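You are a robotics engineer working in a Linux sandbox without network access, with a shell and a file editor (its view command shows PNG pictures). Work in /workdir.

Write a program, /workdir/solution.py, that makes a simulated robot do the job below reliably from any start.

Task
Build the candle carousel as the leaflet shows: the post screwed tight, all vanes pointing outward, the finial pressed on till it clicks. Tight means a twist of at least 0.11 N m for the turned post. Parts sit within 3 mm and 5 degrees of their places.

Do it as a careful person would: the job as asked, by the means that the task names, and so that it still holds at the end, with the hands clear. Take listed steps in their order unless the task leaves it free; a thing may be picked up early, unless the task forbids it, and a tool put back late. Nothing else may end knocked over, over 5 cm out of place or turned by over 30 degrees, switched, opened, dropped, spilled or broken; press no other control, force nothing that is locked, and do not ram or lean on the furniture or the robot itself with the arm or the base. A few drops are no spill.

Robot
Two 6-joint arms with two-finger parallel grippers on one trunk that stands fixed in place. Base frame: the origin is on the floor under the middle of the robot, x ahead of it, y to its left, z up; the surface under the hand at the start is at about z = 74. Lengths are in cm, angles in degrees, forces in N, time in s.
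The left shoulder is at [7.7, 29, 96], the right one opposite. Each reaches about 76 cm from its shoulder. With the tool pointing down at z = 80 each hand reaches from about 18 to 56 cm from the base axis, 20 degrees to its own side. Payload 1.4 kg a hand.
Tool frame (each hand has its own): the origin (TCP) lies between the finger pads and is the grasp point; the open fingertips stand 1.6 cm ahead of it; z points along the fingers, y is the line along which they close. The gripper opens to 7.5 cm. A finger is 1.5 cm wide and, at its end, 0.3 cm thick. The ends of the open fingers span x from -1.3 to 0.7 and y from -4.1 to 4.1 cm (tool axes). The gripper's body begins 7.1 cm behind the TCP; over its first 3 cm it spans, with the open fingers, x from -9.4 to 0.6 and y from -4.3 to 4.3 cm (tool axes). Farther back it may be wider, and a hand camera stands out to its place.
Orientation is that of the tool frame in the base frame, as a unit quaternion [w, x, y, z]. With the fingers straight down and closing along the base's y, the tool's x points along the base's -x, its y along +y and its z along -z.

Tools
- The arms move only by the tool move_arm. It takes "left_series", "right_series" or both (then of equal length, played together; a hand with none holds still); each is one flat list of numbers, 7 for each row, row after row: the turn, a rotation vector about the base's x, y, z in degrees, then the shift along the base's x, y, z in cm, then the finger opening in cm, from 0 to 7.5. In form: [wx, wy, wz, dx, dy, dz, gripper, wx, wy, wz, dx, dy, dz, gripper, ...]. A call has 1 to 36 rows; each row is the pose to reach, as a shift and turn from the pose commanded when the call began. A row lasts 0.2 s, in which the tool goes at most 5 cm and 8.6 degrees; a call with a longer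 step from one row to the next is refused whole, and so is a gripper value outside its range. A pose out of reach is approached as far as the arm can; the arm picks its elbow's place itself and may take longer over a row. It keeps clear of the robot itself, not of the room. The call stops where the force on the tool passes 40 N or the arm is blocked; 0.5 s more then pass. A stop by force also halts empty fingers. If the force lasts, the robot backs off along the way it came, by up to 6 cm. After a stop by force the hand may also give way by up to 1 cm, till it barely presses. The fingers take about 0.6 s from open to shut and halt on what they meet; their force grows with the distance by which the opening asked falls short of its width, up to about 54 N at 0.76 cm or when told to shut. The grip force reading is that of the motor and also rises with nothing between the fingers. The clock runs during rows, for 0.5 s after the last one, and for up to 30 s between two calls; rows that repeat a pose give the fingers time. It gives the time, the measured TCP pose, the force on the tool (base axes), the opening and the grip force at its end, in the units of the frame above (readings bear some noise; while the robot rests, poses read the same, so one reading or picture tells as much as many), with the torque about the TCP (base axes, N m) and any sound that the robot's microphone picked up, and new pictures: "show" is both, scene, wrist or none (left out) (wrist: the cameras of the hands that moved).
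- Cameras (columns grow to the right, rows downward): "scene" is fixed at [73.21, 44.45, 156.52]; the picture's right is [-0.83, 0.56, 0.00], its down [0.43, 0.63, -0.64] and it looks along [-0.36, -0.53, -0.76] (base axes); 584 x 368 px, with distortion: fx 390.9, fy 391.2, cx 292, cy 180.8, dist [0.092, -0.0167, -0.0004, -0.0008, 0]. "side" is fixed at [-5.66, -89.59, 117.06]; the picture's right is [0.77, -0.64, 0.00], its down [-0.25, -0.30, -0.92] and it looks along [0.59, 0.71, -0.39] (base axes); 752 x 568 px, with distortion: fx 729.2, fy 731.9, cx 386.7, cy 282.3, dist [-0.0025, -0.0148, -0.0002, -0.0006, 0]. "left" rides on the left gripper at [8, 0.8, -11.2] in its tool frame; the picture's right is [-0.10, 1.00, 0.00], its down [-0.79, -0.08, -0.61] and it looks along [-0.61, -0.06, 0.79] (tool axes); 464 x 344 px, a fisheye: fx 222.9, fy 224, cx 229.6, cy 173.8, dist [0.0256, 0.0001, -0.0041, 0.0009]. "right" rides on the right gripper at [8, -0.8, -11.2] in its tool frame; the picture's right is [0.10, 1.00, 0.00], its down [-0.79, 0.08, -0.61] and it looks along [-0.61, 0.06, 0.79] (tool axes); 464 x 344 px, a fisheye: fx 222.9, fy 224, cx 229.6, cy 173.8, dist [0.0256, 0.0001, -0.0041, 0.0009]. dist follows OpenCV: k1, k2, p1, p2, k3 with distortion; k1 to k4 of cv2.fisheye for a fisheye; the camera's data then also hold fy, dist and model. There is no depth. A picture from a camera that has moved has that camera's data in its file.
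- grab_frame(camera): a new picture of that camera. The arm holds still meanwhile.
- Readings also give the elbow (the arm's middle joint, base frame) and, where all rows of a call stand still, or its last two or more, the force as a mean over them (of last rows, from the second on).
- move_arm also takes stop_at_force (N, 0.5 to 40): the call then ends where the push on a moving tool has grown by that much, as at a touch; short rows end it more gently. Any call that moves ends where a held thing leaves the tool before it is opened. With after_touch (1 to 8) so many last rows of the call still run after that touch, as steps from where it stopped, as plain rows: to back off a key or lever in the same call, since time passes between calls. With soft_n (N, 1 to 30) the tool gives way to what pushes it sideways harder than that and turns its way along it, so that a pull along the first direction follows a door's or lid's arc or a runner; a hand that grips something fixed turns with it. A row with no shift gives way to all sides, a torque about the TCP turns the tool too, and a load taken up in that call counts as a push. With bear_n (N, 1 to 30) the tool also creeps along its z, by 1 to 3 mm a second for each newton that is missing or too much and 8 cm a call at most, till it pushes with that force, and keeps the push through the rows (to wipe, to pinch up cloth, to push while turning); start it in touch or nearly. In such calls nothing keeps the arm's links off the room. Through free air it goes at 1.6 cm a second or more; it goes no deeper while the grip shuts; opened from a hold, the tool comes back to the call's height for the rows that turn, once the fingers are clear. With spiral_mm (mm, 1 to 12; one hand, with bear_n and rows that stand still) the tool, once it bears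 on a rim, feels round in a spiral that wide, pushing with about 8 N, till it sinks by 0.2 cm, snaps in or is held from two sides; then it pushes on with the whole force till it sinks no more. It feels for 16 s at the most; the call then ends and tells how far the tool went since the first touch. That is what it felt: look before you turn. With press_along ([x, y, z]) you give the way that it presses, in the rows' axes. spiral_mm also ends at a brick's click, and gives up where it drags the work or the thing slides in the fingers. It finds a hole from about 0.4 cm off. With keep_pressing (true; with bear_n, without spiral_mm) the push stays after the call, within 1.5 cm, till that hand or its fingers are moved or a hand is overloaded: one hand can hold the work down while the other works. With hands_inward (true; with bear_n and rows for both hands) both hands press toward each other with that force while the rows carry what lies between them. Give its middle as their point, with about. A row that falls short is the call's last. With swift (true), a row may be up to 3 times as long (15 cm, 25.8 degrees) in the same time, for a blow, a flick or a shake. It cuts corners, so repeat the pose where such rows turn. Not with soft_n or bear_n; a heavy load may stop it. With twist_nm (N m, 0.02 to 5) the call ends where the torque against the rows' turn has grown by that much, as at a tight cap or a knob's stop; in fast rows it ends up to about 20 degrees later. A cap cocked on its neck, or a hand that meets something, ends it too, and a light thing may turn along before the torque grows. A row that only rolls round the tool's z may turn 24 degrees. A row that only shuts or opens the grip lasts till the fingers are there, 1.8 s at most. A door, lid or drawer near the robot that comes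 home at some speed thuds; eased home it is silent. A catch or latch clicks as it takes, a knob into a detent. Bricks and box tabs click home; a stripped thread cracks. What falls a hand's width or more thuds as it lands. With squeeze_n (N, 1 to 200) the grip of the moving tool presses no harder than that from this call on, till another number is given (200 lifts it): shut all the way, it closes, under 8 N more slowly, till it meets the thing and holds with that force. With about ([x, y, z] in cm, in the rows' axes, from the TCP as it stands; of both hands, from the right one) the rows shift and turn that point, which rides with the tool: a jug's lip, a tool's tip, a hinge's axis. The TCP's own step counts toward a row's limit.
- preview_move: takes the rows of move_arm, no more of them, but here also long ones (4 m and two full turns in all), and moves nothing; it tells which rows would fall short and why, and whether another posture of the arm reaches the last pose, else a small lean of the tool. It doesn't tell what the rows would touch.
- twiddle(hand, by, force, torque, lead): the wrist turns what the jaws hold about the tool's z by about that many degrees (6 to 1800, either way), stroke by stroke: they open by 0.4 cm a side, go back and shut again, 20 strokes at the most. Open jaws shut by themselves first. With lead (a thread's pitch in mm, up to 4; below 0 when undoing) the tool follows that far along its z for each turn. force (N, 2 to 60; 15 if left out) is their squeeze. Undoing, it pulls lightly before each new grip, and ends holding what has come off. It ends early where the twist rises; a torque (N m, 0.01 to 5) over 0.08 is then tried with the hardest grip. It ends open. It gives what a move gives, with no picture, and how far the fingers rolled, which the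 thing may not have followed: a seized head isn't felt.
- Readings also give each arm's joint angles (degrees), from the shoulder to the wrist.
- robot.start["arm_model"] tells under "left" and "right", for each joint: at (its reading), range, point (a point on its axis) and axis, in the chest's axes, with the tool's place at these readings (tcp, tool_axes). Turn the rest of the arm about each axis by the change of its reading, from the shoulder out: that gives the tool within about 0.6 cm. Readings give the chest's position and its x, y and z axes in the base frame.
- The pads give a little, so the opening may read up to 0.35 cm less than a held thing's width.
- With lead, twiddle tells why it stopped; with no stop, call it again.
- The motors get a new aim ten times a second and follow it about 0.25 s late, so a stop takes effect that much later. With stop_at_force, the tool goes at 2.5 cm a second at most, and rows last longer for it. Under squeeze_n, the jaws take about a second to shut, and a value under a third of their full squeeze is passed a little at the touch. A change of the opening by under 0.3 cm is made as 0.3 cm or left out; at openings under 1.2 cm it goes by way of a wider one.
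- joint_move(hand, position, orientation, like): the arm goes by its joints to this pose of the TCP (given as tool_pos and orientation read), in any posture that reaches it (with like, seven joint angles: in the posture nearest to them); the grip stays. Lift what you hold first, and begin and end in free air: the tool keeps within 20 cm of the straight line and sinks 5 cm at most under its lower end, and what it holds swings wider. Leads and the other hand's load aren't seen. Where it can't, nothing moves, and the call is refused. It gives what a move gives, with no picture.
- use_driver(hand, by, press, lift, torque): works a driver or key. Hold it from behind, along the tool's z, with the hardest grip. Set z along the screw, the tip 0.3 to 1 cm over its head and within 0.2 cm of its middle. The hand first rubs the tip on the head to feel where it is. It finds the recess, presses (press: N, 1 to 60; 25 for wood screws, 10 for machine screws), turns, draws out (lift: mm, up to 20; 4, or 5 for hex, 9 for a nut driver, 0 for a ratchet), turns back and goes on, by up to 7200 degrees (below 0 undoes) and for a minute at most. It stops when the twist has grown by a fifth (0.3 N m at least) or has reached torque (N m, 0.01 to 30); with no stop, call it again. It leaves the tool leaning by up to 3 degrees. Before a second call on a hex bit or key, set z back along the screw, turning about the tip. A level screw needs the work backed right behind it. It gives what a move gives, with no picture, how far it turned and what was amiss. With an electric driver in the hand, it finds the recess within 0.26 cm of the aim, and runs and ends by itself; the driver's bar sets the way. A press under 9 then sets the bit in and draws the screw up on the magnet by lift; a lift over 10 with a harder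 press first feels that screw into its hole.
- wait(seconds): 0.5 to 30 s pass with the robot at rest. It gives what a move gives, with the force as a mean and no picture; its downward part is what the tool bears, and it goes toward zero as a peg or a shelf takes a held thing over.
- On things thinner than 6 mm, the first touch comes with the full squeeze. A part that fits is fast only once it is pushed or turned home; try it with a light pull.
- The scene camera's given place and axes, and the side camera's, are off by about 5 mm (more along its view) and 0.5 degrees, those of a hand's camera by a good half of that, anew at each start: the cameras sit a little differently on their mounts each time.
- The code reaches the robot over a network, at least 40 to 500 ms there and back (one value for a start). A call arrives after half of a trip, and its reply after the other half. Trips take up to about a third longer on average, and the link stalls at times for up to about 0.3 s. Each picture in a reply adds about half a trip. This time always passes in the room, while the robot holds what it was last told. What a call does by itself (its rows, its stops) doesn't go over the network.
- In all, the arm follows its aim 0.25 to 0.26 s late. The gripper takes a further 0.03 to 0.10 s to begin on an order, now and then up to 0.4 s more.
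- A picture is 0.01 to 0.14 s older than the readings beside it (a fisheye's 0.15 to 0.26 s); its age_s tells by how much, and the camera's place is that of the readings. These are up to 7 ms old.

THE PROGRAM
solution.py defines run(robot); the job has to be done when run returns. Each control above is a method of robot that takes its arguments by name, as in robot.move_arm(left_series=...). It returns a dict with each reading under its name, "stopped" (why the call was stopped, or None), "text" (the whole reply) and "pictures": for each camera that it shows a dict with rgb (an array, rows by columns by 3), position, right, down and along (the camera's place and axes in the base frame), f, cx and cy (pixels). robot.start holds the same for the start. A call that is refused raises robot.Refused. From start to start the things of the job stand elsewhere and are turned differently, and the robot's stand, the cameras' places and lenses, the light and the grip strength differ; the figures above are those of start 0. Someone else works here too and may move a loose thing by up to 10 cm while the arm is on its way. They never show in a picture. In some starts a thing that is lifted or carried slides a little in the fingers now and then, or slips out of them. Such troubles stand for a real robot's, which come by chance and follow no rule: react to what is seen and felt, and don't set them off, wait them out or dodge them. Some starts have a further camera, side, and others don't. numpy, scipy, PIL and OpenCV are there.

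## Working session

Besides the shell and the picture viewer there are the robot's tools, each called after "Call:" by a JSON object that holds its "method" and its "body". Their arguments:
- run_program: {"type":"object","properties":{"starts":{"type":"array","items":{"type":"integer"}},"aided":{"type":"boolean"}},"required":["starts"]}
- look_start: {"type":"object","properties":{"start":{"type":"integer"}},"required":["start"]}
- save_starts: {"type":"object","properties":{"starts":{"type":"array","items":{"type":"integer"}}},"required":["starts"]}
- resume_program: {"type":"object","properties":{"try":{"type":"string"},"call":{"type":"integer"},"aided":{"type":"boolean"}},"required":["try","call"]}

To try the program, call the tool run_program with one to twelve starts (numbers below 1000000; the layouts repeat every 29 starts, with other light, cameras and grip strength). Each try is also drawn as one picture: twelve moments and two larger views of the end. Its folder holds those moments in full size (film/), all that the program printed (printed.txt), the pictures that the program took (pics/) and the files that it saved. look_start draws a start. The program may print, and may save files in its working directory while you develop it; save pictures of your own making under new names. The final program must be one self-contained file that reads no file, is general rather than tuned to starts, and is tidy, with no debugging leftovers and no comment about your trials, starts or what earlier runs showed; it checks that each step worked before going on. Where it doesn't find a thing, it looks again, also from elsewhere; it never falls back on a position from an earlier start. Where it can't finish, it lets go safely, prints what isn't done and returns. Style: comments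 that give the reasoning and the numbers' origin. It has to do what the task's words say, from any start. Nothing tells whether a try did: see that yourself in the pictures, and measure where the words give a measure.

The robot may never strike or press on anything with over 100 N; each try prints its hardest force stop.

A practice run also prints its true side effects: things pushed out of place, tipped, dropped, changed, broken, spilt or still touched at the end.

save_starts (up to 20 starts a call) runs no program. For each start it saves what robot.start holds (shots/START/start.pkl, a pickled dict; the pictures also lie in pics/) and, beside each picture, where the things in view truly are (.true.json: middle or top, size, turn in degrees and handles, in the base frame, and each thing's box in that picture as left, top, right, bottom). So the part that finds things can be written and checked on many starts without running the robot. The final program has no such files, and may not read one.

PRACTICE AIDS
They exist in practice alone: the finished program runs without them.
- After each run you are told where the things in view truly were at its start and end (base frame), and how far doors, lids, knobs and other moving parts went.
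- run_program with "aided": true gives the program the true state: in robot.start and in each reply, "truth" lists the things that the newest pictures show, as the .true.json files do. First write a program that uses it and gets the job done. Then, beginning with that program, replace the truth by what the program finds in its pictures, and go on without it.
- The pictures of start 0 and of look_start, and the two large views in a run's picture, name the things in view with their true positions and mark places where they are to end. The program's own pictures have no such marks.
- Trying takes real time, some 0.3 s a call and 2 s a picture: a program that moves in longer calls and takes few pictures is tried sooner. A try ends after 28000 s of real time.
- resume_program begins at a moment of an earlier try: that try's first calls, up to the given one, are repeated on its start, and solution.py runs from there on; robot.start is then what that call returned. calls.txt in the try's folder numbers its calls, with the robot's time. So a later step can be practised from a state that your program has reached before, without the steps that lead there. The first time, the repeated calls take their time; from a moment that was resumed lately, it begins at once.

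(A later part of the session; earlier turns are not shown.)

```bash
cd /workdir && cat src/90_job.py && cat src/75_grasps.py
```

```text
# ---------------------------------------------------------------------------------------------
# The job, in the leaflet's order.
# ---------------------------------------------------------------------------------------------

ORDER = ("post", "socket", "taper", "hub", "vane", "finial")


class Job(Fitter):
    base_set = post_tight = holes_known = checked = False
    unsure = False      # whether what is built has to be looked over before going on
    current = None      # the part in work
    blocked = None      # a part that no hand could get at

    def choose_site(self):
        """Between the racks, where both hands reach and one can stand upright over the post."""
        points = moved(self.bench.pose, box(np.arange(7, 22, 0.5), np.arange(-12, 12, 0.5), (0,)))
        points = points[self.bench.solids().clearance(spheres(points + UP)[:, None], 15) > 10.3]
        near, far = np.sort(cdist(points[:, :2], [(6, 30), (6, -30)])).T
        overhang = np.maximum(10.5 - moved(inverse(self.bench.pose), points)[:, 0], 0)
        cost = np.maximum(near - 42, 0) + 0.15 * np.abs(far - 44) + 0.3 * overhang + np.maximum(33 - points[:, 0], 0)
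        self.site = points[np.argmin(cost)]

    def seats_at_site(self, kind):
        """The poses in which a part of this kind may come to sit, before the base is there."""
        hub = BASE_TOP + POST_SHOULDER
        seat = {"base": shift(), "post": shift(z=BASE_TOP), "socket": BASE_HOLES @ shift(z=-DISH),
                "taper": BASE_HOLES @ shift(z=CUP_FLOOR - DISH), "hub": shift(z=hub), "vane": shift(z=hub) @ HUB_HOLES,
                "finial": shift(z=hub + HUB_BOSS)}[kind]
        return shift(*self.site) @ (seat[..., None, :, :] @ ROUND).reshape(-1, 4, 4)

    def set_base(self):
        """Clear the site, and bring the base there by its stud."""
        self.current, seats = self.the("base"), self.seats_at_site("base")
        in_the_way = [t for t in self.parts if t.kind != "base" and norm((moved(t.pose, t.shape.marks) - self.site)[:, :2]).min() < 12]
        if in_the_way and self.current.in_hand is None:
            part = min(in_the_way, key=lambda t: (t.tries, -t.middle[2]))
            return self.move_aside(part, self.seats_at_site(part.kind))
        self.put_down(self.fetch(self.current, seats, LIFT), seats)
        self.base_set = True

    def find_holes(self):
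        """The base may have turned along as the post came tight."""
        base = self.the("base")
        points, known = moved(base.pose, circle(BASE_HOLES[0, :2, 3] @ unit([1, 1]), BASE_TOP + 0.1, 12)), np.zeros((12, 3, 3))
        eyes = [arm for arm in self.arms if self.viewpoint(arm, points, known, (16, 26), self.the("post").solids())]
        if not eyes:
            raise Failed("no view of the base's holes")
        self.look(eyes, {base: STANDING})
        turn_to_holes(self.views, base)
        self.expect(eyes, {base: STANDING / 2})
        self.holes_known = True

    def places(self, kind, turns=ROUND):
        """The free places for a part of this kind, each as a host and a seat in that."""
        host, height = {"post": ("base", BASE_TOP + THREAD), "socket": ("base", -DISH), "taper": ("socket", CUP_FLOOR),
                        "hub": ("post", POST_SHOULDER), "vane": ("hub", 0), "finial": ("hub", HUB_BOSS)}[kind]
        hosts = [t for t in self.built() if t.kind == host]
        if kind in ("socket", "vane"):
            holes = [(t, hole) for t in hosts for hole in self.free_holes(t)]
        else:
            holes = [(t, np.eye(4)) for t in hosts if not any(p.host is t and p.kind == kind for p in self.parts)]
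        return [(t, hole @ shift(z=height) @ turned) for t, hole in holes for turned in turns[:1 if kind == "vane" else None]]

    def fit(self, part):
        self.current, rise = part, ENTRY[part.kind] + HOVER

        def poses():
            return np.array([host.pose @ seat for host, seat in self.places(part.kind)])

        if part.kind == "vane":
            arm = self.fetch(part, self.the("hub").pose @ ROUND @ HUB_HOLES[0], rise, self.spin_for)
        else:
            arm = self.fetch(part, poses(), rise)
        host, seat = self.places(part.kind)[self.best_of(arm, poses(), rise)]
        self.clicked = False
        self.enter(arm, host, seat)
        for push in (9, 15) * (part.kind == "finial"):
            if not self.clicked:
                self.sink(arm, host, seat, push)
        self.leave(arm, host, seat)

    def tighten(self, post):
        self.current, post.anchor = post, None
        self.screw(post)
        if post.seat[2, 3] > BASE_TOP + 0.8 * THREAD:
            raise Failed("the post is stiff before it is down")
        post.seat = post.anchor = shift(z=BASE_TOP)
        carry_along(self.parts)
        self.post_tight = True

    def hemmed_in(self):
        """The loose parts that would be hard to get at under the vanes."""
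        near = [t for t in self.loose() if t.in_hand is None and t.tries < 3 and norm((t.middle - self.site)[:2]) < 32]
        return [t for t in near if self.picks(t, more=[self.wheel_to_come(t)]).min() > self.picks(t).min() + HOP]

    # ----- checking, and getting over mishaps -----

    def built(self):
        return [t for t in self.parts if t.line()[-1].kind == "base"]

    def turns(self):
        """Guesses at the turn of the base and hub: their holes on dark spots, which leaves 4 or 6 ways."""
        guesses = []
        for thing in (t for t in self.built() if t.kind in ("base", "hub")):
            probe = Thing(thing.kind, thing.pose)
            turn_to_holes(self.views, probe)
            name, pose = ("seat", inverse(thing.host.pose) @ probe.pose) if thing.host else ("pose", probe.pose)
            guesses += [[(thing, name, pose @ turn(Z, yaw))] for yaw in range(0, 360, 60 if thing.host else 90)]
        return guesses

    def find_base(self):
        """The base has been moved; what is fitted to it has gone along."""
        base = self.the("base")
        was = base.pose
        base.pose = shift(z=-TABLE) @ was       # out of the way of the search
        carry_along(self.parts)
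        self.parts.remove(base)
        try:
            self.recover(was[:3, 3])
            was = self.the("base").pose
            self.parts.remove(self.the("base"))
        finally:
            base.pose = was
            self.parts.append(base)
            carry_along(self.parts)
        if self.the("post").host:
            self.site = base.pose[:3, 3]
        self.base_set &= norm(base.pose[:3, 3] - self.site) < 2 and base.tilt < 1

    def find_seated(self):
        """A part that is missing may sit in its place after all."""
        for kind in ORDER:
            for host, seat in self.places(kind, ROUND[:1]) * (kind in self.missing()):
                part = Thing(kind, host.pose @ seat)
                share = settle(self.views, part, self.things())
                trace("seated?", kind, round(share, 2), numbers(inverse(host.pose @ seat) @ part.pose))
                if share > 0.5 and norm((part.pose - host.pose @ seat)[:3, 3]) < 0.4 and kind in self.missing():
                    part.host, part.seat = host, inverse(host.pose) @ part.pose
                    self.parts.append(part)

    def inspect(self):
        """Look what is built over from all sides. A part that isn't seen in its place counts as loose
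        again, if it is found elsewhere."""
        for _ in range(2):
            built, self.views = self.built(), []
            points = np.vstack([moved(t.pose, spread(t.shape.halo, 12 if t.kind == "base" else 3)) for t in built])
            self.sweep(points, np.zeros((len(points), 3, 3)), 3, (18, 30))
            if not self.views:
                raise Failed("no view of the carousel")
            for _ in range(2):
                shares = self.match(self.views, {t: t.doubt for t in built}, (9, 6, 4, 3, 2), self.turns())
            trace("inspect", [(t.kind, shares[t] and round(shares[t], 2)) for t in built])
            if not below(shares[self.the("base")], 0.45):
                break
            self.find_base()
        gone = [t for t in built if any(below(shares[h], ABSENT) for h in t.line()
                                        if h.kind != "base" and not (h.kind == "post" and self.post_tight))]
        self.parts = [t for t in self.parts if t not in gone]
        self.find_seated()
        for hub in self.parts:      # a bare hub looks much the same however it has spun
            if hub.kind == "hub" and hub.host and not self.wheel():
                turn_to_holes(self.views, hub)
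                hub.seat = inverse(hub.host.pose) @ hub.pose
        with suppress(Failed):
            self.recover(self.the("base").middle if gone else self.last_seen)
        for thing in gone:
            if thing.kind in self.missing() and thing.host in self.parts + gone:
                self.parts.append(thing)
        self.unsure = False

    def forget(self, part):
        """A part isn't where it was thought to be."""
        if part.host or part.kind == "base":
            self.unsure = True
        elif part in self.parts:
            self.parts.remove(part)
            self.last_seen = part.middle

    def regroup(self, failure):
        """Get the hands out of what they were doing, and note what has to be found again."""
        part, lost = self.current, failure.part if isinstance(failure, Lost) else None
        self.current = None
        if part is not None:
            part.tries += 1
        if lost is not None and lost.in_hand is None:
            self.forget(lost)
        self.holes_known &= any(t.kind == "socket" and t.host for t in self.parts)
        self.unsure |= self.base_set and any(norm((a.pose[:3, 3] - self.site)[:2]) < 13 for a in self.arms)
        for arm in self.arms:
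            held = arm.held
            if held is not None:
                self.shut(arm, GRASPS[held.kind].squeeze)
                if arm.gap < EMPTY:
                    held.in_hand = held.anchor = arm.held = None
                    if held.kind == "base":
                        held.pose = frame(held.pose[:3, 0], UP, np.r_[held.pose[:2, 3], TABLE])
                    self.forget(held)
                elif held is lost or held.tries % 2 == 0 or not self.base_set or not GRASPS[held.kind].fits[arm.grasp]:
                    arm.grasp_spoilt = held.kind != "base"
            with suppress(Failed):
                if arm.held is not None:
                    self.glide(arm, shift(z=LIFT) @ arm.pose, 0.3)
                elif arm.grip == 0 or self.obstacles(arm).clearance(carried(arm.pose, hand_spheres(arm.gap))) < 0.8:
                    self.let_go(arm, arm.gap + 1.2 * (arm.grip == 0))
        if isinstance(failure, Blocked):
            self.blocked = failure.part

    def unblock(self, part):
        """If loose parts close by keep the hands from a part, move away the one that does so most."""
        points = spheres(moved(part.pose, part.shape.marks))
        near = sorted((t for t in self.loose() if t is not part and t.solids().clearance(points, 15) < 14),
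                      key=lambda t: t.solids().clearance(points, 15) + 3 * t.tries)

        def ways(without):
            return sum(np.isfinite(self.picks(part, slew, without)).sum() for slew in (0, 30, -30)[:1 if part.tilt < 20 else 3])

        if near and ways(near) > ways([]):
            neighbour = max(near[:4], key=lambda t: ways([t]) / (1 + 9 * t.tries))
            self.move_aside(neighbour, self.seats_at_site(neighbour.kind))

    # ----- the whole -----

    def loose(self):
        return [t for kind in ORDER for t in self.parts if t.kind == kind and not t.host]

    def step(self):
        """Do the next thing that isn't done. Tells whether there was one."""
        self.current, loose = None, self.loose()
        spoilt = [arm for arm in self.arms if arm.held is not None and arm.grasp_spoilt]
        adrift = [arm for arm in self.arms if arm.adrift]
        if adrift:      # the joint move was refused where it stood
            with suppress(Failed):
                self.rest(adrift[0])
            self.renew_aim(adrift[0])
            if adrift[0].adrift:
                raise Failed(f"the {adrift[0].name} arm's commanded pose is unknown")
        elif self.site is None:
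            self.survey()
            self.choose_site()
        elif self.unsure and self.the("base").in_hand is None:
            self.inspect()
        elif self.missing():
            self.unsure = self.base_set     # should it not be found on the bench, it may be on the carousel
            self.recover(self.last_seen)
            self.unsure = False
        elif spoilt:
            self.current = spoilt[0].held
            self.set_down(spoilt[0])
        elif self.blocked:
            part, self.blocked = self.blocked, None
            self.unblock(part)
        elif not self.base_set:
            self.set_base()
        elif self.the("post").host and not self.post_tight:
            self.tighten(self.the("post"))
        elif self.post_tight and not self.holes_known:
            self.find_holes()
        elif loose and loose[0].kind == "vane" and not self.wheel() and (hemmed_in := self.hemmed_in()):
            self.move_aside(hemmed_in[0], self.seats_at_site(hemmed_in[0].kind))
        elif loose:     # of its kind: one in a hand or on the carousel, else the least troublesome, else the topmost
            self.fit(min((t for t in loose if t.kind == loose[0].kind), key=lambda t: (
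                t.in_hand is None, t.tries - 2 * (norm((t.middle - self.site)[:2]) < 10), -t.middle[2])))
        elif not self.clicked:
            self.current = self.the("finial")
            self.press(self.current)
        elif not self.checked:
            self.inspect()
            self.checked = not self.loose()
        else:
            return False
        return True

    def work(self):
        """Go through the steps. Returns None when all is done, else the failure that ended it."""
        failure, failures = None, []
        while len(failures) < 40 and failures[-8:].count(str(failure)) < 7:
            try:
                if failure:
                    self.regroup(failure)
                while self.step():
                    save_step(self)
                return None
            except Exception as error:      # whatever it was, the way on is to look again
                failure = error
                failures.append(str(error))
                print("Setback:", error)
                trace_failure(self, error)
        return failure

    def stand_clear(self):
        """Put down whatever is held, and take both hands away."""
        with suppress(Exception):
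            self.regroup(None)
        for arm in self.arms:
            if arm.held is not None and arm.held.kind != "base":
                with suppress(Exception):
                    self.set_down(arm)
            if arm.held is not None:
                with suppress(Exception):
                    self.glide(arm, shift(z=TABLE - moved(arm.held.pose, arm.held.shape.points)[:, 2].min()) @ arm.pose)
                with suppress(Exception):
                    self.let_go(arm, arm.gap + 1.5)
        for arm in self.arms * 2:       # twice, as one may be in the other's way
            with suppress(Exception):
                self.rest(arm)


def run(robot):
    job = Job(robot)
    failure = job.work()
    job.stand_clear()
    if failure is None:
        return print("The carousel is built.")
    undone = [t.kind for t in job.loose()] + job.missing()
    undone += ["screwing the post tight"] * (not job.post_tight) + ["the finial's click"] * (not job.clicked)
    print(f"Gave up because {failure}. Not done: {', '.join(undone) or 'the last check'}.")


# ---------------------------------------------------------------------------------------------
# Ways to hold each part: tool poses in the part's frame.
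# ---------------------------------------------------------------------------------------------

FINGERTIP = FINGER[0][0]
ROUND = turn(Z, np.arange(0, 360, 15))


class Grasps:
    """For each grasp: the tool's pose, the width between the pads, how much wider the fingers open
    for it, what speaks against it, and whether the part can be fitted in it or only moved."""

    def __init__(self, rows, squeeze, turns=ROUND):
        self.poses, self.width, self.slack, self.cost, self.fits = (np.array(column) for column in zip(*rows))
        self.squeeze, self.turns = squeeze, turns
        self.opening = self.width + self.slack

    def opening_for(self, which, slew):
        """Askew, the part is wider, and the fingers' own width of some 2 cm adds to that."""
        slew, blade = np.radians(abs(slew)), self.width[which] < 0.3
        return np.minimum((self.opening[which] + 2.4 * blade * (slew > 0)) / np.cos(slew) + 2 * np.tan(slew), 7.5)


def slewed(tools, degrees):
    """Tool poses turned about the pads: so that they close level, and then about the upright."""
    if not degrees:
        return tools
    pads, closing = shift(*np.moveaxis((tools @ shift(z=1))[..., :3, 3], -1, 0)), tools[..., :3, 1]
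    level = unit(np.cross(UP, closing)) * (90 - angle(closing, UP))[..., None]
    level = motion(np.c_[level.reshape(-1, 3), 0 * level.reshape(-1, 3)]).reshape(tools.shape)
    return pads @ turn(Z, degrees) @ level @ inverse(pads) @ tools


def pinch(point, closing, approach, past):
    """The tool's pose with its fingertips so far past a point."""
    return frame(np.cross(closing, approach), approach, np.array(point, float)) @ shift(z=past - FINGERTIP)


def on_axis(pitch, past, height=0.0, floor=None):
    """A grasp of something round, leaning from its axis; with a floor, just above that."""
    T = pinch(height * UP, np.eye(3)[Y], turn(Y, pitch)[:3, :3] @ -UP, past)
    if floor is None:
        return T
    tips = moved(T, FINGER_POINTS[:, :3])
    return shift(z=floor - tips[np.abs(tips[:, 0]) < 4.2, 2].min()) @ T


def grasps_of(kind, rows, squeeze, turns=ROUND):
    """The rows, less those in which the hand would run into another piece of the same part."""
    solids = SHAPES[kind].solids
    return Grasps([row for row in rows if solids.clearance(carried(row[0], hand_spheres(row[1] + 0.3))) > -0.4], squeeze, turns)


def lying(pitch, height, radius):
    """A grasp of something thin, as deep as the bench allows when it lies on that."""
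    pitch_cos, pitch_sin = np.abs(turn(Y, pitch)[0, ::2][:2])
    return on_axis(pitch, min((radius - 0.2 - 0.7 * pitch_cos) / pitch_sin, 0.3), height)


def vane_grasps():
    """Its block is held by either pair of sides. Lying, it offers only the pair across the blade's
    root, where the fingertips must stop at the blade. To move it, its ends or its blade will do."""
    rows, shape = [], SHAPES["vane"]
    face = box((0,), np.linspace(-0.55, 0.55, 8), np.linspace(0.05, 1.67, 12))
    blade = Solids.around(shape.clouds[2])
    wheel = Solids.join([SHAPES["hub"].solids] + [shape.solids.at(T) for T in HUB_HOLES[1:]]).at(inverse(HUB_HOLES[0]))

    def fits(T, opening):       # whether it could go in as the last one, between five others
        return wheel.clearance(carried(T @ shift(z=[0, -1, -2]), hand_spheres(opening))).min() > 0.1

    for sign in (1, -1):
        closing = sign * np.eye(3)
        for pitch in range(-45, 46, 15):
            T = pinch((-0.1, 0, 1.05), closing[Y], turn(Y, pitch)[:3, :3] @ -UP, 0.45)
            if blade.clearance(carried(T, hand_spheres(1.2))) > 0:
                rows.append((T, 1.18, 1.2, 0.002 * abs(pitch), fits(T, 2.4)))
        for lean in range(10, 81, 10):
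            tries = []
            for across, past in zip(*grid(np.arange(-0.6, 0.7, 0.1), np.arange(-0.9, 0.5, 0.05))):
                T = pinch((0, 0, 0.83), closing[X], turn(X, lean)[:3, :3] @ -UP, past) @ shift(x=across)
                x, _, z = moved(inverse(T), face).T
                covered = (z < FINGERTIP) & (x < FINGER_FRONT) & (x > -0.7 - 0.85 * (FINGERTIP - z))
                if hand_solids(2.0).clearance(carried(inverse(T), spheres(BLADE_ROOT))) > 0.1:
                    tries.append((covered.mean(), T))
            covered, T = max(tries, key=lambda pair: pair[0])
            rows.append((T, 1.38, 1.1, 1.5 - 3 * covered, fits(T, 2.5)))
        for lean in range(0, 360, 15):
            T = pinch((0, 0, 0.15), closing[Z], turn(Z, lean)[:3, :3] @ np.eye(3)[Y], 0.25)
            rows.append((T, 3.15, 1.6, 0.6, False))
        for lean in range(0, 360, 20):
            T = BLADE @ pinch((5.2, 0, 0), closing[Z], turn(Z, lean)[:3, :3] @ np.eye(3)[Y], 0.3)
            if np.cos(np.radians(lean + 90)) < 0.8:
                rows.append((T, 0.2, 1.4, 1.2, False))
    return grasps_of("vane", rows, 30, np.eye(4)[None])


BLADE_ROOT = moved(BLADE, box((1.05, 1.2), np.linspace(-0.75, 0.75, 9), (-0.1, 0.1)))
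PITCHES = (0, 12, -12, 24, -24, 34, -34, 43, -43, 50, -50, 56, -56)
STEEP = tuple(sign * pitch for pitch in range(30, 151, 10) for sign in (1, -1))
FLAT = tuple(sign * pitch for pitch in (40, 46, 52, 128, 134, 140) for sign in (1, -1))     # to reach far
GRASPS = {
    "base": grasps_of("base", [(on_axis(p, 0.5, floor=BASE_TOP + 0.15), 0.46, 1.8, abs(p) / 60, True) for p in PITCHES], 200),
    # An overturned hub offers only its rim.
    "hub": grasps_of("hub", [(on_axis(p, 0.9, floor=HUB_TOP + 0.25), 2.38, 1.8, abs(p) / 90, True) for p in PITCHES]
                  + [(pinch((3.2, 0, HUB_TOP / 2), sign * UP, turn(Z, 180 + lean)[:3, 0], 0.6), HUB_TOP, 1.6, 2.0, False)
                     for lean in (0, 30, -30, 55, -55) for sign in (1, -1)], 60),
    # Upright, the hand's camera judges the height worst, so the fingers keep farthest from the dish.
    "socket": grasps_of("socket", [(on_axis(p, 0.9, floor=1.9 - (p / 95) ** 2), 1.78, 1.6, abs(p) / 90, True) for p in PITCHES]
                     + [(on_axis(p, 0.5, 2.5), 1.78, 1.6, 1.5, abs(p) < 75) for p in STEEP if 55 < abs(p) < 95]
                     + [(on_axis(p, 0.25, 2.85), 1.8, 1.6, 1.8, False) for p in (49, -49, 52, -52, 55, -55)]
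                     + [(on_axis(p, 0.5, 1.25), 3.72, 1.4, 2.5, False) for p in STEEP if abs(p) > 45], 35),
    "taper": grasps_of("taper", [(on_axis(p, 1.3, 4.4), 1.36, 1.6, abs(p) / 90, True) for p in PITCHES]
                    + [(lying(p, 4.0, 0.68), 1.36, 1.6, 1.5, abs(p) < 75) for p in STEEP], 25),
    # The post is screwed on from above, with the palm just clear of its pin.
    "post": grasps_of("post", [(on_axis(0, FINGERTIP, 11.5), 2.6, 1.6, 0, True)]
                   + [(on_axis(p, 0.8, h), 2.62, 1.8, abs(h - 7) / 8, False) for p in STEEP for h in (6, 8, 10)]
                   + [(on_axis(p, 0.6, 0.8), 4.18, 1.6, 1.6, False) for p in FLAT]
                   + [(on_axis(p, 0.3, 12.8), 2.1, 1.6, 1.6, False) for p in FLAT], 200),
    "finial": grasps_of("finial", [(on_axis(p, 0.6, 1.2), 2.24, 1.6, abs(p) / 90, abs(p) < 85) for p in (0, 15, -15) + STEEP], 200),
    "vane": vane_grasps(),
}
# The hub is spun by the pin on its top, lightly, so that the pads slip before the carousel lifts.
PIN_GRASPS = Grasps([(on_axis(p, 0.5, floor=HUB_BOSS + 0.33), 0.76, 2.0, abs(p) / 90, False) for p in PITCHES], 10)
```

```bash
cd /workdir && cat src/60_cell.py && cat src/87_turn.py
```

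```text
# ---------------------------------------------------------------------------------------------
# The work cell: moving the arms among the things, and taking pictures of them.
# ---------------------------------------------------------------------------------------------

SWEEP = np.array([0.75, 0.7, 0.6, 0.42, 0.3, 0.2])  # cm that the hand sweeps for each joint's degree
REST = np.array([-8.0, -5, 95, 72, 90, 0])          # joints with the hand raised, out to its own side
BERTH = 1.3                                         # cm kept from everything on the way


class Cell:
    def __init__(self, robot):
        self.robot = robot
        self.arms = [Arm(name, robot.start) for name in SIDES]
        self.bench, self.parts = None, []
        self.clutter = Solids.around()      # what was seen but is none of the parts
        self.clicked = False
        self.random = np.random.default_rng(0)
        self.lens = View(robot.start["pictures"]["left"], *self.arms)

    def other(self, arm):
        return self.arms[arm is self.arms[0]]

    def the(self, kind):
        return next(t for t in self.parts if t.kind == kind)

    def things(self):
        return [self.bench] + self.parts

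    def obstacles(self, arm=None, but=()):
        """All that the arm could touch, the other arm included, less the things named."""
        solids = [TRUNK, self.clutter] + [t.solids() for t in self.parts if t not in but and not (arm and arm.held is t)]
        if self.bench is None:      # till the bench is found, keep high and near
            solids.append(Solids.around(box((15, 100), (-90, 90), (70, 85)), box((56, 100), (-90, 90), (70, 104)),
                                        box((0, 100), (50, 90), (70, 160))))
        else:
            solids += [self.bench.furniture()] + [self.bench.solids()] * (self.bench not in but)
        return Solids.join(solids + ([self.other(arm).solids()] if arm else []))

    @staticmethod
    def load(arm):
        return None if arm.held is None else carried(arm.held.in_hand, arm.held.shape.skin)

    @staticmethod
    def room(arm, joints, scene, gap=None, load=None):
        """How far the arm, at each of these joint angles, stays from the scene, the bench top and itself."""
        balls = arm.spheres(joints, gap, load)
        F = arm.frames(joints)
        hand = moved(F[-1], np.array([(8, 0, -11.2), (0, 0, 0), (-4.4, 0, -7)]))
        upper, fore = moved(inverse(F[1]), hand), moved(inverse(F[2]), hand)
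        to_upper = norm(upper - np.clip(upper, 0, [0, 0, UPPER_ARM])).min(-1) - 10
        to_fore = norm(fore - np.clip(fore, [0, 0, FOREARM[2]], FOREARM)).min(-1) - 7
        return np.min([scene.clearance(balls), (balls[..., 2] - balls[..., 3]).min(-1) - TABLE, to_upper, to_fore], 0)

    # ----- moving -----

    def note(self, reply):
        self.clicked |= any(sound in str(reply.get("heard")) for sound in ("snap", "click"))
        for arm in self.arms:
            arm.take(reply)
            if arm.held is not None:
                arm.held.pose = arm.pose @ arm.held.in_hand
        return reply

    def send(self, arm, aims, **options):
        """Play these aims. A stop sets both arms' aims to where they are; a row that falls short
        leaves this arm's somewhere on the way."""
        aims = arm.rows(aims)
        for at in range(0, len(aims), ROWS):
            reply = self.note(self.robot.move_arm(**arm.series(aims[at:at + ROWS]), **options))
            arm.aim = aims[at:at + ROWS][-1]
            if reply["stopped"] or "out of reach" in reply["text"]:
                trace("STOP", arm.aim, arm.read, said(reply))
                if reply["stopped"]:
                    self.other(arm).relax()
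                self.renew_aim(arm)
                raise Stopped(f"the {arm.name} arm was stopped: {reply['stopped'] or 'out of reach'}")
        return reply

    def renew_aim(self, arm):
        """Rows count from the commanded pose; a joint move to where the arm stands makes that known again."""
        arm.relax()
        for aim in (arm.read, np.clip(arm.read, *PLAN_RANGE)):
            T = links(arm.side, aim)[-1]
            x, y, z, w = Rotation.from_matrix(T[:3, :3]).as_quat()
            with suppress(self.robot.Refused):
                self.note(self.robot.joint_move(hand=arm.name, position=T[:3, 3].tolist(), orientation=[w, x, y, z],
                                                like=np.insert(aim, 2, 0).tolist()))
                arm.aim, arm.adrift = aim, False
                trace("renewed", aim, arm.read)
                return
        arm.adrift = True

    def follow(self, arm, path, learn=True, push=0.0, **options):
        """Go through these true joint angles, one for each row, pushing down with so many newtons."""
        if not np.isfinite(path).all():
            raise Failed(f"the {arm.name} arm can't reach that far")
        before = arm.joints
        aims, way, run = arm.aims_for(path)
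        strain = arm.strain_for(path, -push * UP)
        ramp = np.minimum(np.arange(1, len(path) + 1) / min(len(path), 5), 1)[:, None]
        aims += ramp * strain + (1 - ramp) * arm.strain
        arm.strain = strain[-1]
        reply = self.send(arm, np.vstack([aims, aims[-1]]), **options)
        # The gears' play is taken up in the way that a joint last truly moved.
        arm.play = np.where(run > 0.8, way, np.clip(arm.play + (arm.joints - before) / 0.12, -1, 1))
        miss = path[-1] - arm.joints
        if learn and not push:      # friction differs from start to start, so the leads are kept up to date
            miss = np.clip(miss, -0.6, 0.6) * (run > 0.8)
            arm.lead += miss * np.where(WAYS == way, 0.25, 0.1)
            arm.lead = WAYS * np.clip(WAYS * arm.lead, 0, 2.2 * FRICTION)
        self.note(reply)
        return reply

    def glide(self, arm, T, step=0.5, **options):
        """Take the tool straight to the pose T."""
        way = numbers(inverse(arm.pose) @ T)
        path = arm.solve(between(arm.pose, T, max(2, int(np.ceil(max(norm(way[3:]), norm(way[:3]) / 5) / step)))))
        if spare_range(path).min() < -5:
            raise Failed(f"the {arm.name} arm can't reach that far")
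        return self.follow(arm, path, **options)

    def trim(self, arm, T, point=np.zeros(3), within=(0.6, 0.6, 1.0, 0.06, 0.06, 0.1), tries=4):
        """Bring a point of the tool to where it is at the tool pose T, within the given turns and
        shifts (base axes). A joint that moves lands about 0.14 degrees off, so each try uses those
        few joints that promise the least error."""
        for attempt in range(tries + 1):
            now = moved(arm.pose, point[None])[0]
            error = np.r_[numbers(T @ inverse(arm.pose))[:3], moved(T, point[None])[0] - now] / within
            if np.abs(error).max() < 1 or attempt == tries:
                return np.abs(error).max()
            points, axes = joint_axes(arm.side, arm.joints)
            J = np.c_[axes, np.radians(np.cross(axes, now - points))].T / np.array(within)[:, None]
            choices = []
            for used in np.stack(grid(*[(False, True)] * 6), -1)[1:]:
                step = np.zeros(6)
                step[used] = np.linalg.lstsq(J[:, used], error, rcond=None)[0]
                stuck = np.maximum(0.25 - np.abs(step), 0)      # a short step may not break away at all
                choices.append((norm(error - J @ step) ** 2 + (used * (0.14 ** 2 + stuck ** 2) * (J * J).sum(0)).sum(), step))
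            step = min(choices, key=lambda choice: choice[0])[1]
            self.follow(arm, arm.joints + np.outer([0.1, 0.55, 1], step), learn=False)

    def route(self, arm, goal, scene, berth):
        """Joint angles, row by row, on a free way to the goal; None if there is none."""
        start, load = arm.joints, self.load(arm)
        ends = np.array([start, goal])
        end_room = self.room(arm, ends, scene, load=load) - 0.1

        def leg(a, b):
            q = a + np.linspace(0, 1, int(np.abs(b - a) @ SWEEP / 1.5) + 2)[:, None] * (b - a)
            room = self.room(arm, q, scene, load=load)
            need = np.minimum((end_room + 0.12 * np.abs(q[:, None] - ends) @ SWEEP).min(1), berth)
            return (q, room) if (room >= need).all() else None

        def free(q):
            q = np.clip(q[spare_range(q) > -15], *PLAN_RANGE)
            return q[self.room(arm, q, scene, load=load) > berth] if len(q) else q

        def way_out(q):
            """Small steps from a tight place toward more room and height."""
            steps = [q]
            for _ in range(14):
                near = np.clip(self.random.normal(steps[-1], 0.45 / SWEEP, (70, 6)), *PLAN_RANGE)
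                room = self.room(arm, near, scene, load=load)
                steps.append(near[np.argmax(room + 0.1 * arm.frames(near)[-1][:, 2, 3])])
                if room.max() > 2.5:
                    break
            return steps[1:]

        T = arm.frames(ends)[-1]
        vias = [arm.solve(shift(z=z) @ T @ shift(z=-back)) for z, back in ((4, 0), (9, 0), (15, 0), (0, 5), (6, 7))]
        vias = np.vstack(vias + [ends - [0, lift, 0, 0, 0, 0] for lift in (10, 22, 35)] + [arm.trail])
        nodes, legs = ends, {}
        for stage in range(4):      # straight, then by the likely places, then by more and more drawn ones
            if stage == 1:
                nodes = np.vstack([nodes, free(np.vstack([vias, REST]))])
            elif stage:
                outs = way_out(start) + way_out(goal)
                drawn = self.random.normal(self.random.choice(np.vstack([vias, ends, ends]), 70 * stage - 80), 12 * berth)
                nodes = np.vstack([nodes, outs, free(drawn)])
            tight = 1 / (np.maximum(self.room(arm, nodes, scene, load=load), 0) + 0.3)  # long legs from there seldom work
            cost = cdist(nodes * SWEEP, nodes * SWEEP) * (0.3 + np.maximum.outer(tight, tight)) + 2
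            for _ in range(40):
                for pair in (pair for pair, found in legs.items() if found is None):
                    cost[pair] = 0
                came_from, chain = dijkstra(cost, indices=0, return_predecessors=True)[1], [1]
                while chain[0] > 0:
                    chain.insert(0, came_from[chain[0]])
                if chain[0] < 0:
                    break
                for pair in zip(chain, chain[1:]):
                    if pair not in legs:
                        legs[pair] = leg(*nodes[list(pair)])
                    if legs[pair] is None:
                        break
                else:
                    return self.paced(*(np.concatenate([legs[p][k] for p in zip(chain, chain[1:])]) for k in (0, 1)), load)
        return None

    @staticmethod
    def paced(q, room, load):
        """Rows along a way: the lagging joints cut corners, so they are short where room is scarce."""
        gone = np.r_[0, np.cumsum(np.abs(np.diff(q, axis=0)) @ SWEEP + 1e-9)]
        stride = np.minimum(0.8 + 2.0 * np.maximum(ndimage.minimum_filter1d(room, 7), 0), 7 if load is None else 5)
        stride = np.minimum(stride, np.minimum(2 + gone, 0.8 + 0.6 * (gone[-1] - gone)))
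        rows = np.r_[0, np.cumsum(np.diff(gone) / stride[1:])]
        at = np.linspace(0, rows[-1], int(rows[-1]) + 2)[1:]
        return np.stack([np.interp(at, rows, angles) for angles in q.T], -1)

    def travel(self, arm, goal, but=()):
        """Go to these joint angles by a free way. Tells whether there was one."""
        scene = self.obstacles(arm, but)
        for berth in (BERTH, BERTH / 3):
            path = self.route(arm, goal, scene, berth)
            if path is not None:
                break
        else:
            return False
        arm.trail = path[::-2][:8]
        self.follow(arm, path)
        if np.abs(arm.joints - goal) @ SWEEP > 6:
            self.renew_aim(arm)
            raise Failed(f"the {arm.name} arm fell short of its goal")
        return True

    def rest(self, arm):
        if np.abs(arm.joints - REST) @ SWEEP > 5 and not self.travel(arm, REST):
            raise Failed(f"the {arm.name} arm has no free way back")

    # ----- looking -----

    def snap(self, arm):
        picture = self.robot.grab_frame(camera=arm.name)["pictures"][arm.name]
        return View(picture, arm, self.other(arm))

    def in_sight(self, cameras, points):
        """What each camera pose tells of each point, if that lies where the hand leaves the picture free."""
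        P = moved(inverse(cameras), points)
        uv = self.lens.project(P)
        across, down = np.moveaxis((uv - self.lens.centre) / self.lens.focal, -1, 0)
        free = self.lens.framed(P, uv, 30) & ((down < -0.15) | (np.abs(across) > 0.62 + 0.7 * down))
        return tells_of(points - cameras[:, None, :3, 3]) * free[..., None, None]

    def viewpoint(self, arm, points, known, distance, unhidden=None, shun=()):
        """Move the arm's camera to where it adds most to what is known of the points.

        known holds an information matrix for each point and is brought up to date. With unhidden,
        solids, a point counts only where these leave it in sight; such looks are hard to come by,
        so the picture's sides are tried too, and the best are refined. shun is kept clear of."""
        draw, scene = self.random.uniform, Solids.join([self.obstacles(arm), *shun])
        floor = known + 0.02 * np.eye(3)

        def sees(cameras):
            if unhidden is None:
                return np.ones((len(cameras), len(points)))
            return np.reshape([~unhidden.hide(points, eye) for eye in cameras[:, :3, 3]], (-1, len(points)))

        def drawn(count, across, down):
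            eyes = (shift(*points[self.random.integers(len(points), size=700)].T) @ turn(Z, draw(0, 360, 700))
                    @ turn(Y, draw(5, 82, 700)) @ shift(z=draw(*distance, 700)) @ turn(X, 180))
            chance = sees(eyes).mean(1) ** 2 + 1e-9
            eyes = eyes[self.random.choice(len(eyes), count, p=chance / chance.sum())] @ turn(Z, draw(0, 360, count))
            return arm.solve(eyes @ turn(Y, draw(*across, count)) @ turn(X, draw(*down, count)) @ inverse(arm.camera))

        def ranked(joints, most):
            joints = joints[spare_range(joints) > 0][:most]
            if len(joints):
                joints = joints[self.room(arm, joints, scene, load=self.load(arm)) > 2.2]
            cameras = arm.frames(joints)[-1] @ arm.camera
            tells = self.in_sight(cameras, points) * sees(cameras)[..., None, None]
            gain = (np.linalg.slogdet(floor + tells)[1] - np.linalg.slogdet(floor)[1]).sum(1)
            worth = (gain * (1 - 0.0012 * np.abs(joints - arm.joints) @ SWEEP)
                     * (norm(cameras[:, :3, 3] - points.mean(0)) > distance[0]))
            return [(worth[k], joints[k], tells[k]) for k in np.argsort(-worth)[:8] if worth[k] > 0]

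        if unhidden is None:
            best = ranked(drawn(4000, (-22, 22), (-32, -12)), 400)
        else:
            best = []
            for _ in range(3):
                best = best or ranked(drawn(16000, (-56, 56), (-34, 16)), 1500)
            for spread_by in (7, 4) if best else ():
                near = np.repeat([joints for _, joints, _ in best], 200 // len(best), 0)
                best = sorted(best + ranked(self.random.normal(near, spread_by), 200), key=lambda b: -b[0])[:8]
        for _, joints, tells in best:
            if self.travel(arm, joints):
                known += tells
                return True
        return False

    # ----- turning things about the carousel's axis -----

    def free_holes(self, host):
        """The holes of the base or hub, in its frame, that hold no socket or vane yet."""
        holes = BASE_HOLES if host.kind == "base" else HUB_HOLES
        taken = [t.seat[:2, 3] for t in self.parts if t.host is host and t.kind in ("socket", "vane")]
        return holes[cdist(holes[:, :2, 3], taken + [(0, 0)]).min(1) > 1.5]

    def spin(self, hub, steps):
        """Turn the hub by so many steps of 15 degrees, or as far toward that as one stroke goes."""
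        axis, way, scene = frame(hub.pose[:3, 0], UP, hub.pose[:3, 3]), np.sign(steps), self.obstacles()
        cost = np.array([self.rate(arm, axis @ ROUND, PIN_GRASPS, slice(None), scene, 1.0) for arm in self.arms])
        worst, count = cost + PIN_GRASPS.cost, 0
        while count < abs(steps) and np.isfinite(np.maximum(worst, np.roll(cost, -way * (count + 1), 1))).any():
            count += 1
            worst = np.maximum(worst, np.roll(cost, -way * count, 1))
        if not count:
            raise Failed("no hand can spin the hub")
        a, k, g = np.unravel_index(np.argmin(worst), worst.shape)
        arm, hold = self.arms[a], ROUND[k] @ PIN_GRASPS.poses[g]
        trace("spin", arm.name, steps, count, g)

        def tool(degrees=0.0):
            return frame(axis[:3, 0], UP, hub.pose[:3, 3]) @ turn(Z, degrees) @ hold

        self.reach(arm, tool() @ shift(z=-BACK_OFF), PIN_GRASPS.opening[g])
        self.expect([arm], self.doubts_down(hub))
        self.close_on(arm, tool(), PIN_GRASPS.squeeze)
        self.follow(arm, arm.solve(tool(way * np.arange(5, 15 * count + 1, 5.0))), learn=False)
        hub.seat = hub.seat @ turn(Z, 15 * way * count)
        carry_along(self.parts)
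        self.let_go(arm, arm.gap + 1.2)
        self.expect([arm], self.doubts_down(hub), (12, 7, 4, 2))

    def spin_for(self, arm, grasp):
        """Spin the hub, if need be, so that this arm can fill a hole in this grasp, and more after it."""
        hub, steps = self.the("hub"), np.arange(-12, 12)
        for _ in range(3):
            seats = hub.pose @ turn(Z, 15 * steps)[:, None] @ self.free_holes(hub)
            cost = self.rate(arm, seats, GRASPS["vane"], [grasp], self.obstacles(but=self.wheel()), PEG + HOVER)[..., 0]
            if cost[steps == 0].min() <= cost.min() + 0.45:
                return
            self.spin(hub, steps[np.argmin(cost.min(1) + 0.02 * np.abs(steps) - 0.15 * (cost < cost.min() + 0.4).sum(1))])

    def screw(self, post):
        """Screw the post down in strokes, pushing on it so that the base keeps still on the mat.

        The wrist's reading of the twist is its own friction while the thread runs. Once it has risen
        by twice the task's 0.11 N m, the post is tight; soon after that the pads or the base slip,
        which saves the thread."""
        base, hold, yaws = post.host, GRASPS["post"].poses[0], np.arange(360, -361, -6.0)

        def tools(degrees):
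            return shift(*post.pose[:3, 3]) @ turn(Z, degrees) @ hold

        strokes = []
        for arm in self.arms:
            joints = arm.solve(tools(yaws))
            free = spare_range(joints) > 0
            free[free] = self.room(arm, joints[free], self.obstacles(but=[post]), 4.6) > 1
            runs = ndimage.label(free)[0]
            strokes.append(yaws[free & (runs == np.argmax(np.bincount(runs, free)))][:45])
        arm, stroke = max(zip(self.arms, strokes), key=lambda pair: len(pair[1]))
        if len(stroke) < 8:
            raise Failed("no hand can turn the post")
        trace("screw", arm.name, stroke[0], stroke[-1])
        self.reach(arm, tools(stroke[0]) @ shift(z=-1.5), 4.6)
        idle, risen = 0.2, 0
        for _ in range(int(9 * 360 / (stroke[0] - stroke[-1])) + 1):    # the thread takes some 4 turns
            self.expect([arm], {post: np.array([0.5, 0.5, 1e-3, 0.03, 0.03, 0.1]), base: STANDING / 2})
            self.glide(arm, tools(stroke[0]))
            self.trim(arm, tools(stroke[0]), within=(2, 2, 3, 0.15, 0.15, 0.2), tries=1)
            self.shut(arm, 30)
            if abs(arm.gap - GRASPS["post"].width[0]) > 0.4:
                raise Lost(post)
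            for part in np.array_split(stroke[1:], (len(stroke) + 6) // 8):
                try:
                    twist = self.follow(arm, arm.solve(tools(part)), learn=False, push=8, twist_nm=0.7)[arm.name + "_moment"][2]
                except Stopped as stop:
                    trace("screw stop", stop)
                    if "twist" not in str(stop) and "torque" not in str(stop):
                        raise
                    twist, risen = 0.7, 3
                idle = min(idle, max(twist, 0.08))
                risen += (twist > idle + 0.13) + 2 * (twist > idle + 0.22)
                trace("  turn", part[-1], twist, round(post.seat[2, 3], 2))
                if risen > 2:
                    self.glide(arm, arm.pose, learn=False)
                    return self.let_go(arm, 4.6)
            self.glide(arm, arm.pose, learn=False)
            self.set_grip(arm, 4.6)
            self.follow(arm, arm.solve(tools(stroke[::-1])))
        raise Failed("the post doesn't get tight")

    def press(self, finial):
        """Press the finial home from above, where the wrist bears no moment. Push fits take up to 25 N."""
        grasps, upright = GRASPS["finial"], np.arange(5)
        poses = frame(finial.pose[:3, 0], UP, finial.pose[:3, 3]) @ ROUND
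        cost = np.array([self.rate(arm, poses, grasps, upright, self.obstacles(but=[finial]), 1.0) for arm in self.arms])
        cost += 3 * grasps.cost[upright] + self.random.uniform(0, finial.tries, cost.shape)
        if not np.isfinite(cost.min()):
            raise Failed("no hand can press on the finial")
        a, k, g = np.unravel_index(np.argmin(cost), cost.shape)
        arm, hold = self.arms[a], shift(*-finial.pose[:3, 3]) @ poses[k] @ grasps.poses[g]
        self.reach(arm, shift(*finial.pose[:3, 3]) @ hold @ shift(z=-BACK_OFF), grasps.opening[g])
        self.expect([arm], self.doubts_down(finial))
        self.close_on(arm, shift(*finial.pose[:3, 3]) @ hold, grasps.squeeze)
        tool = arm.pose
        for push in (14, 21, 28, 35):
            if not self.clicked and not arm.adrift:
                with suppress(Stopped):
                    reply = self.glide(arm, shift(z=-0.2) @ tool, 0.05, learn=False, push=push)
                    trace("press", push, reply[arm.name + "_ft_force"], numbers(inverse(tool) @ arm.pose), said(reply))
        self.glide(arm, arm.pose, learn=False)
        self.let_go(arm, grasps.opening[g])
        if not self.clicked:
            raise Failed("the finial did not click")
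```

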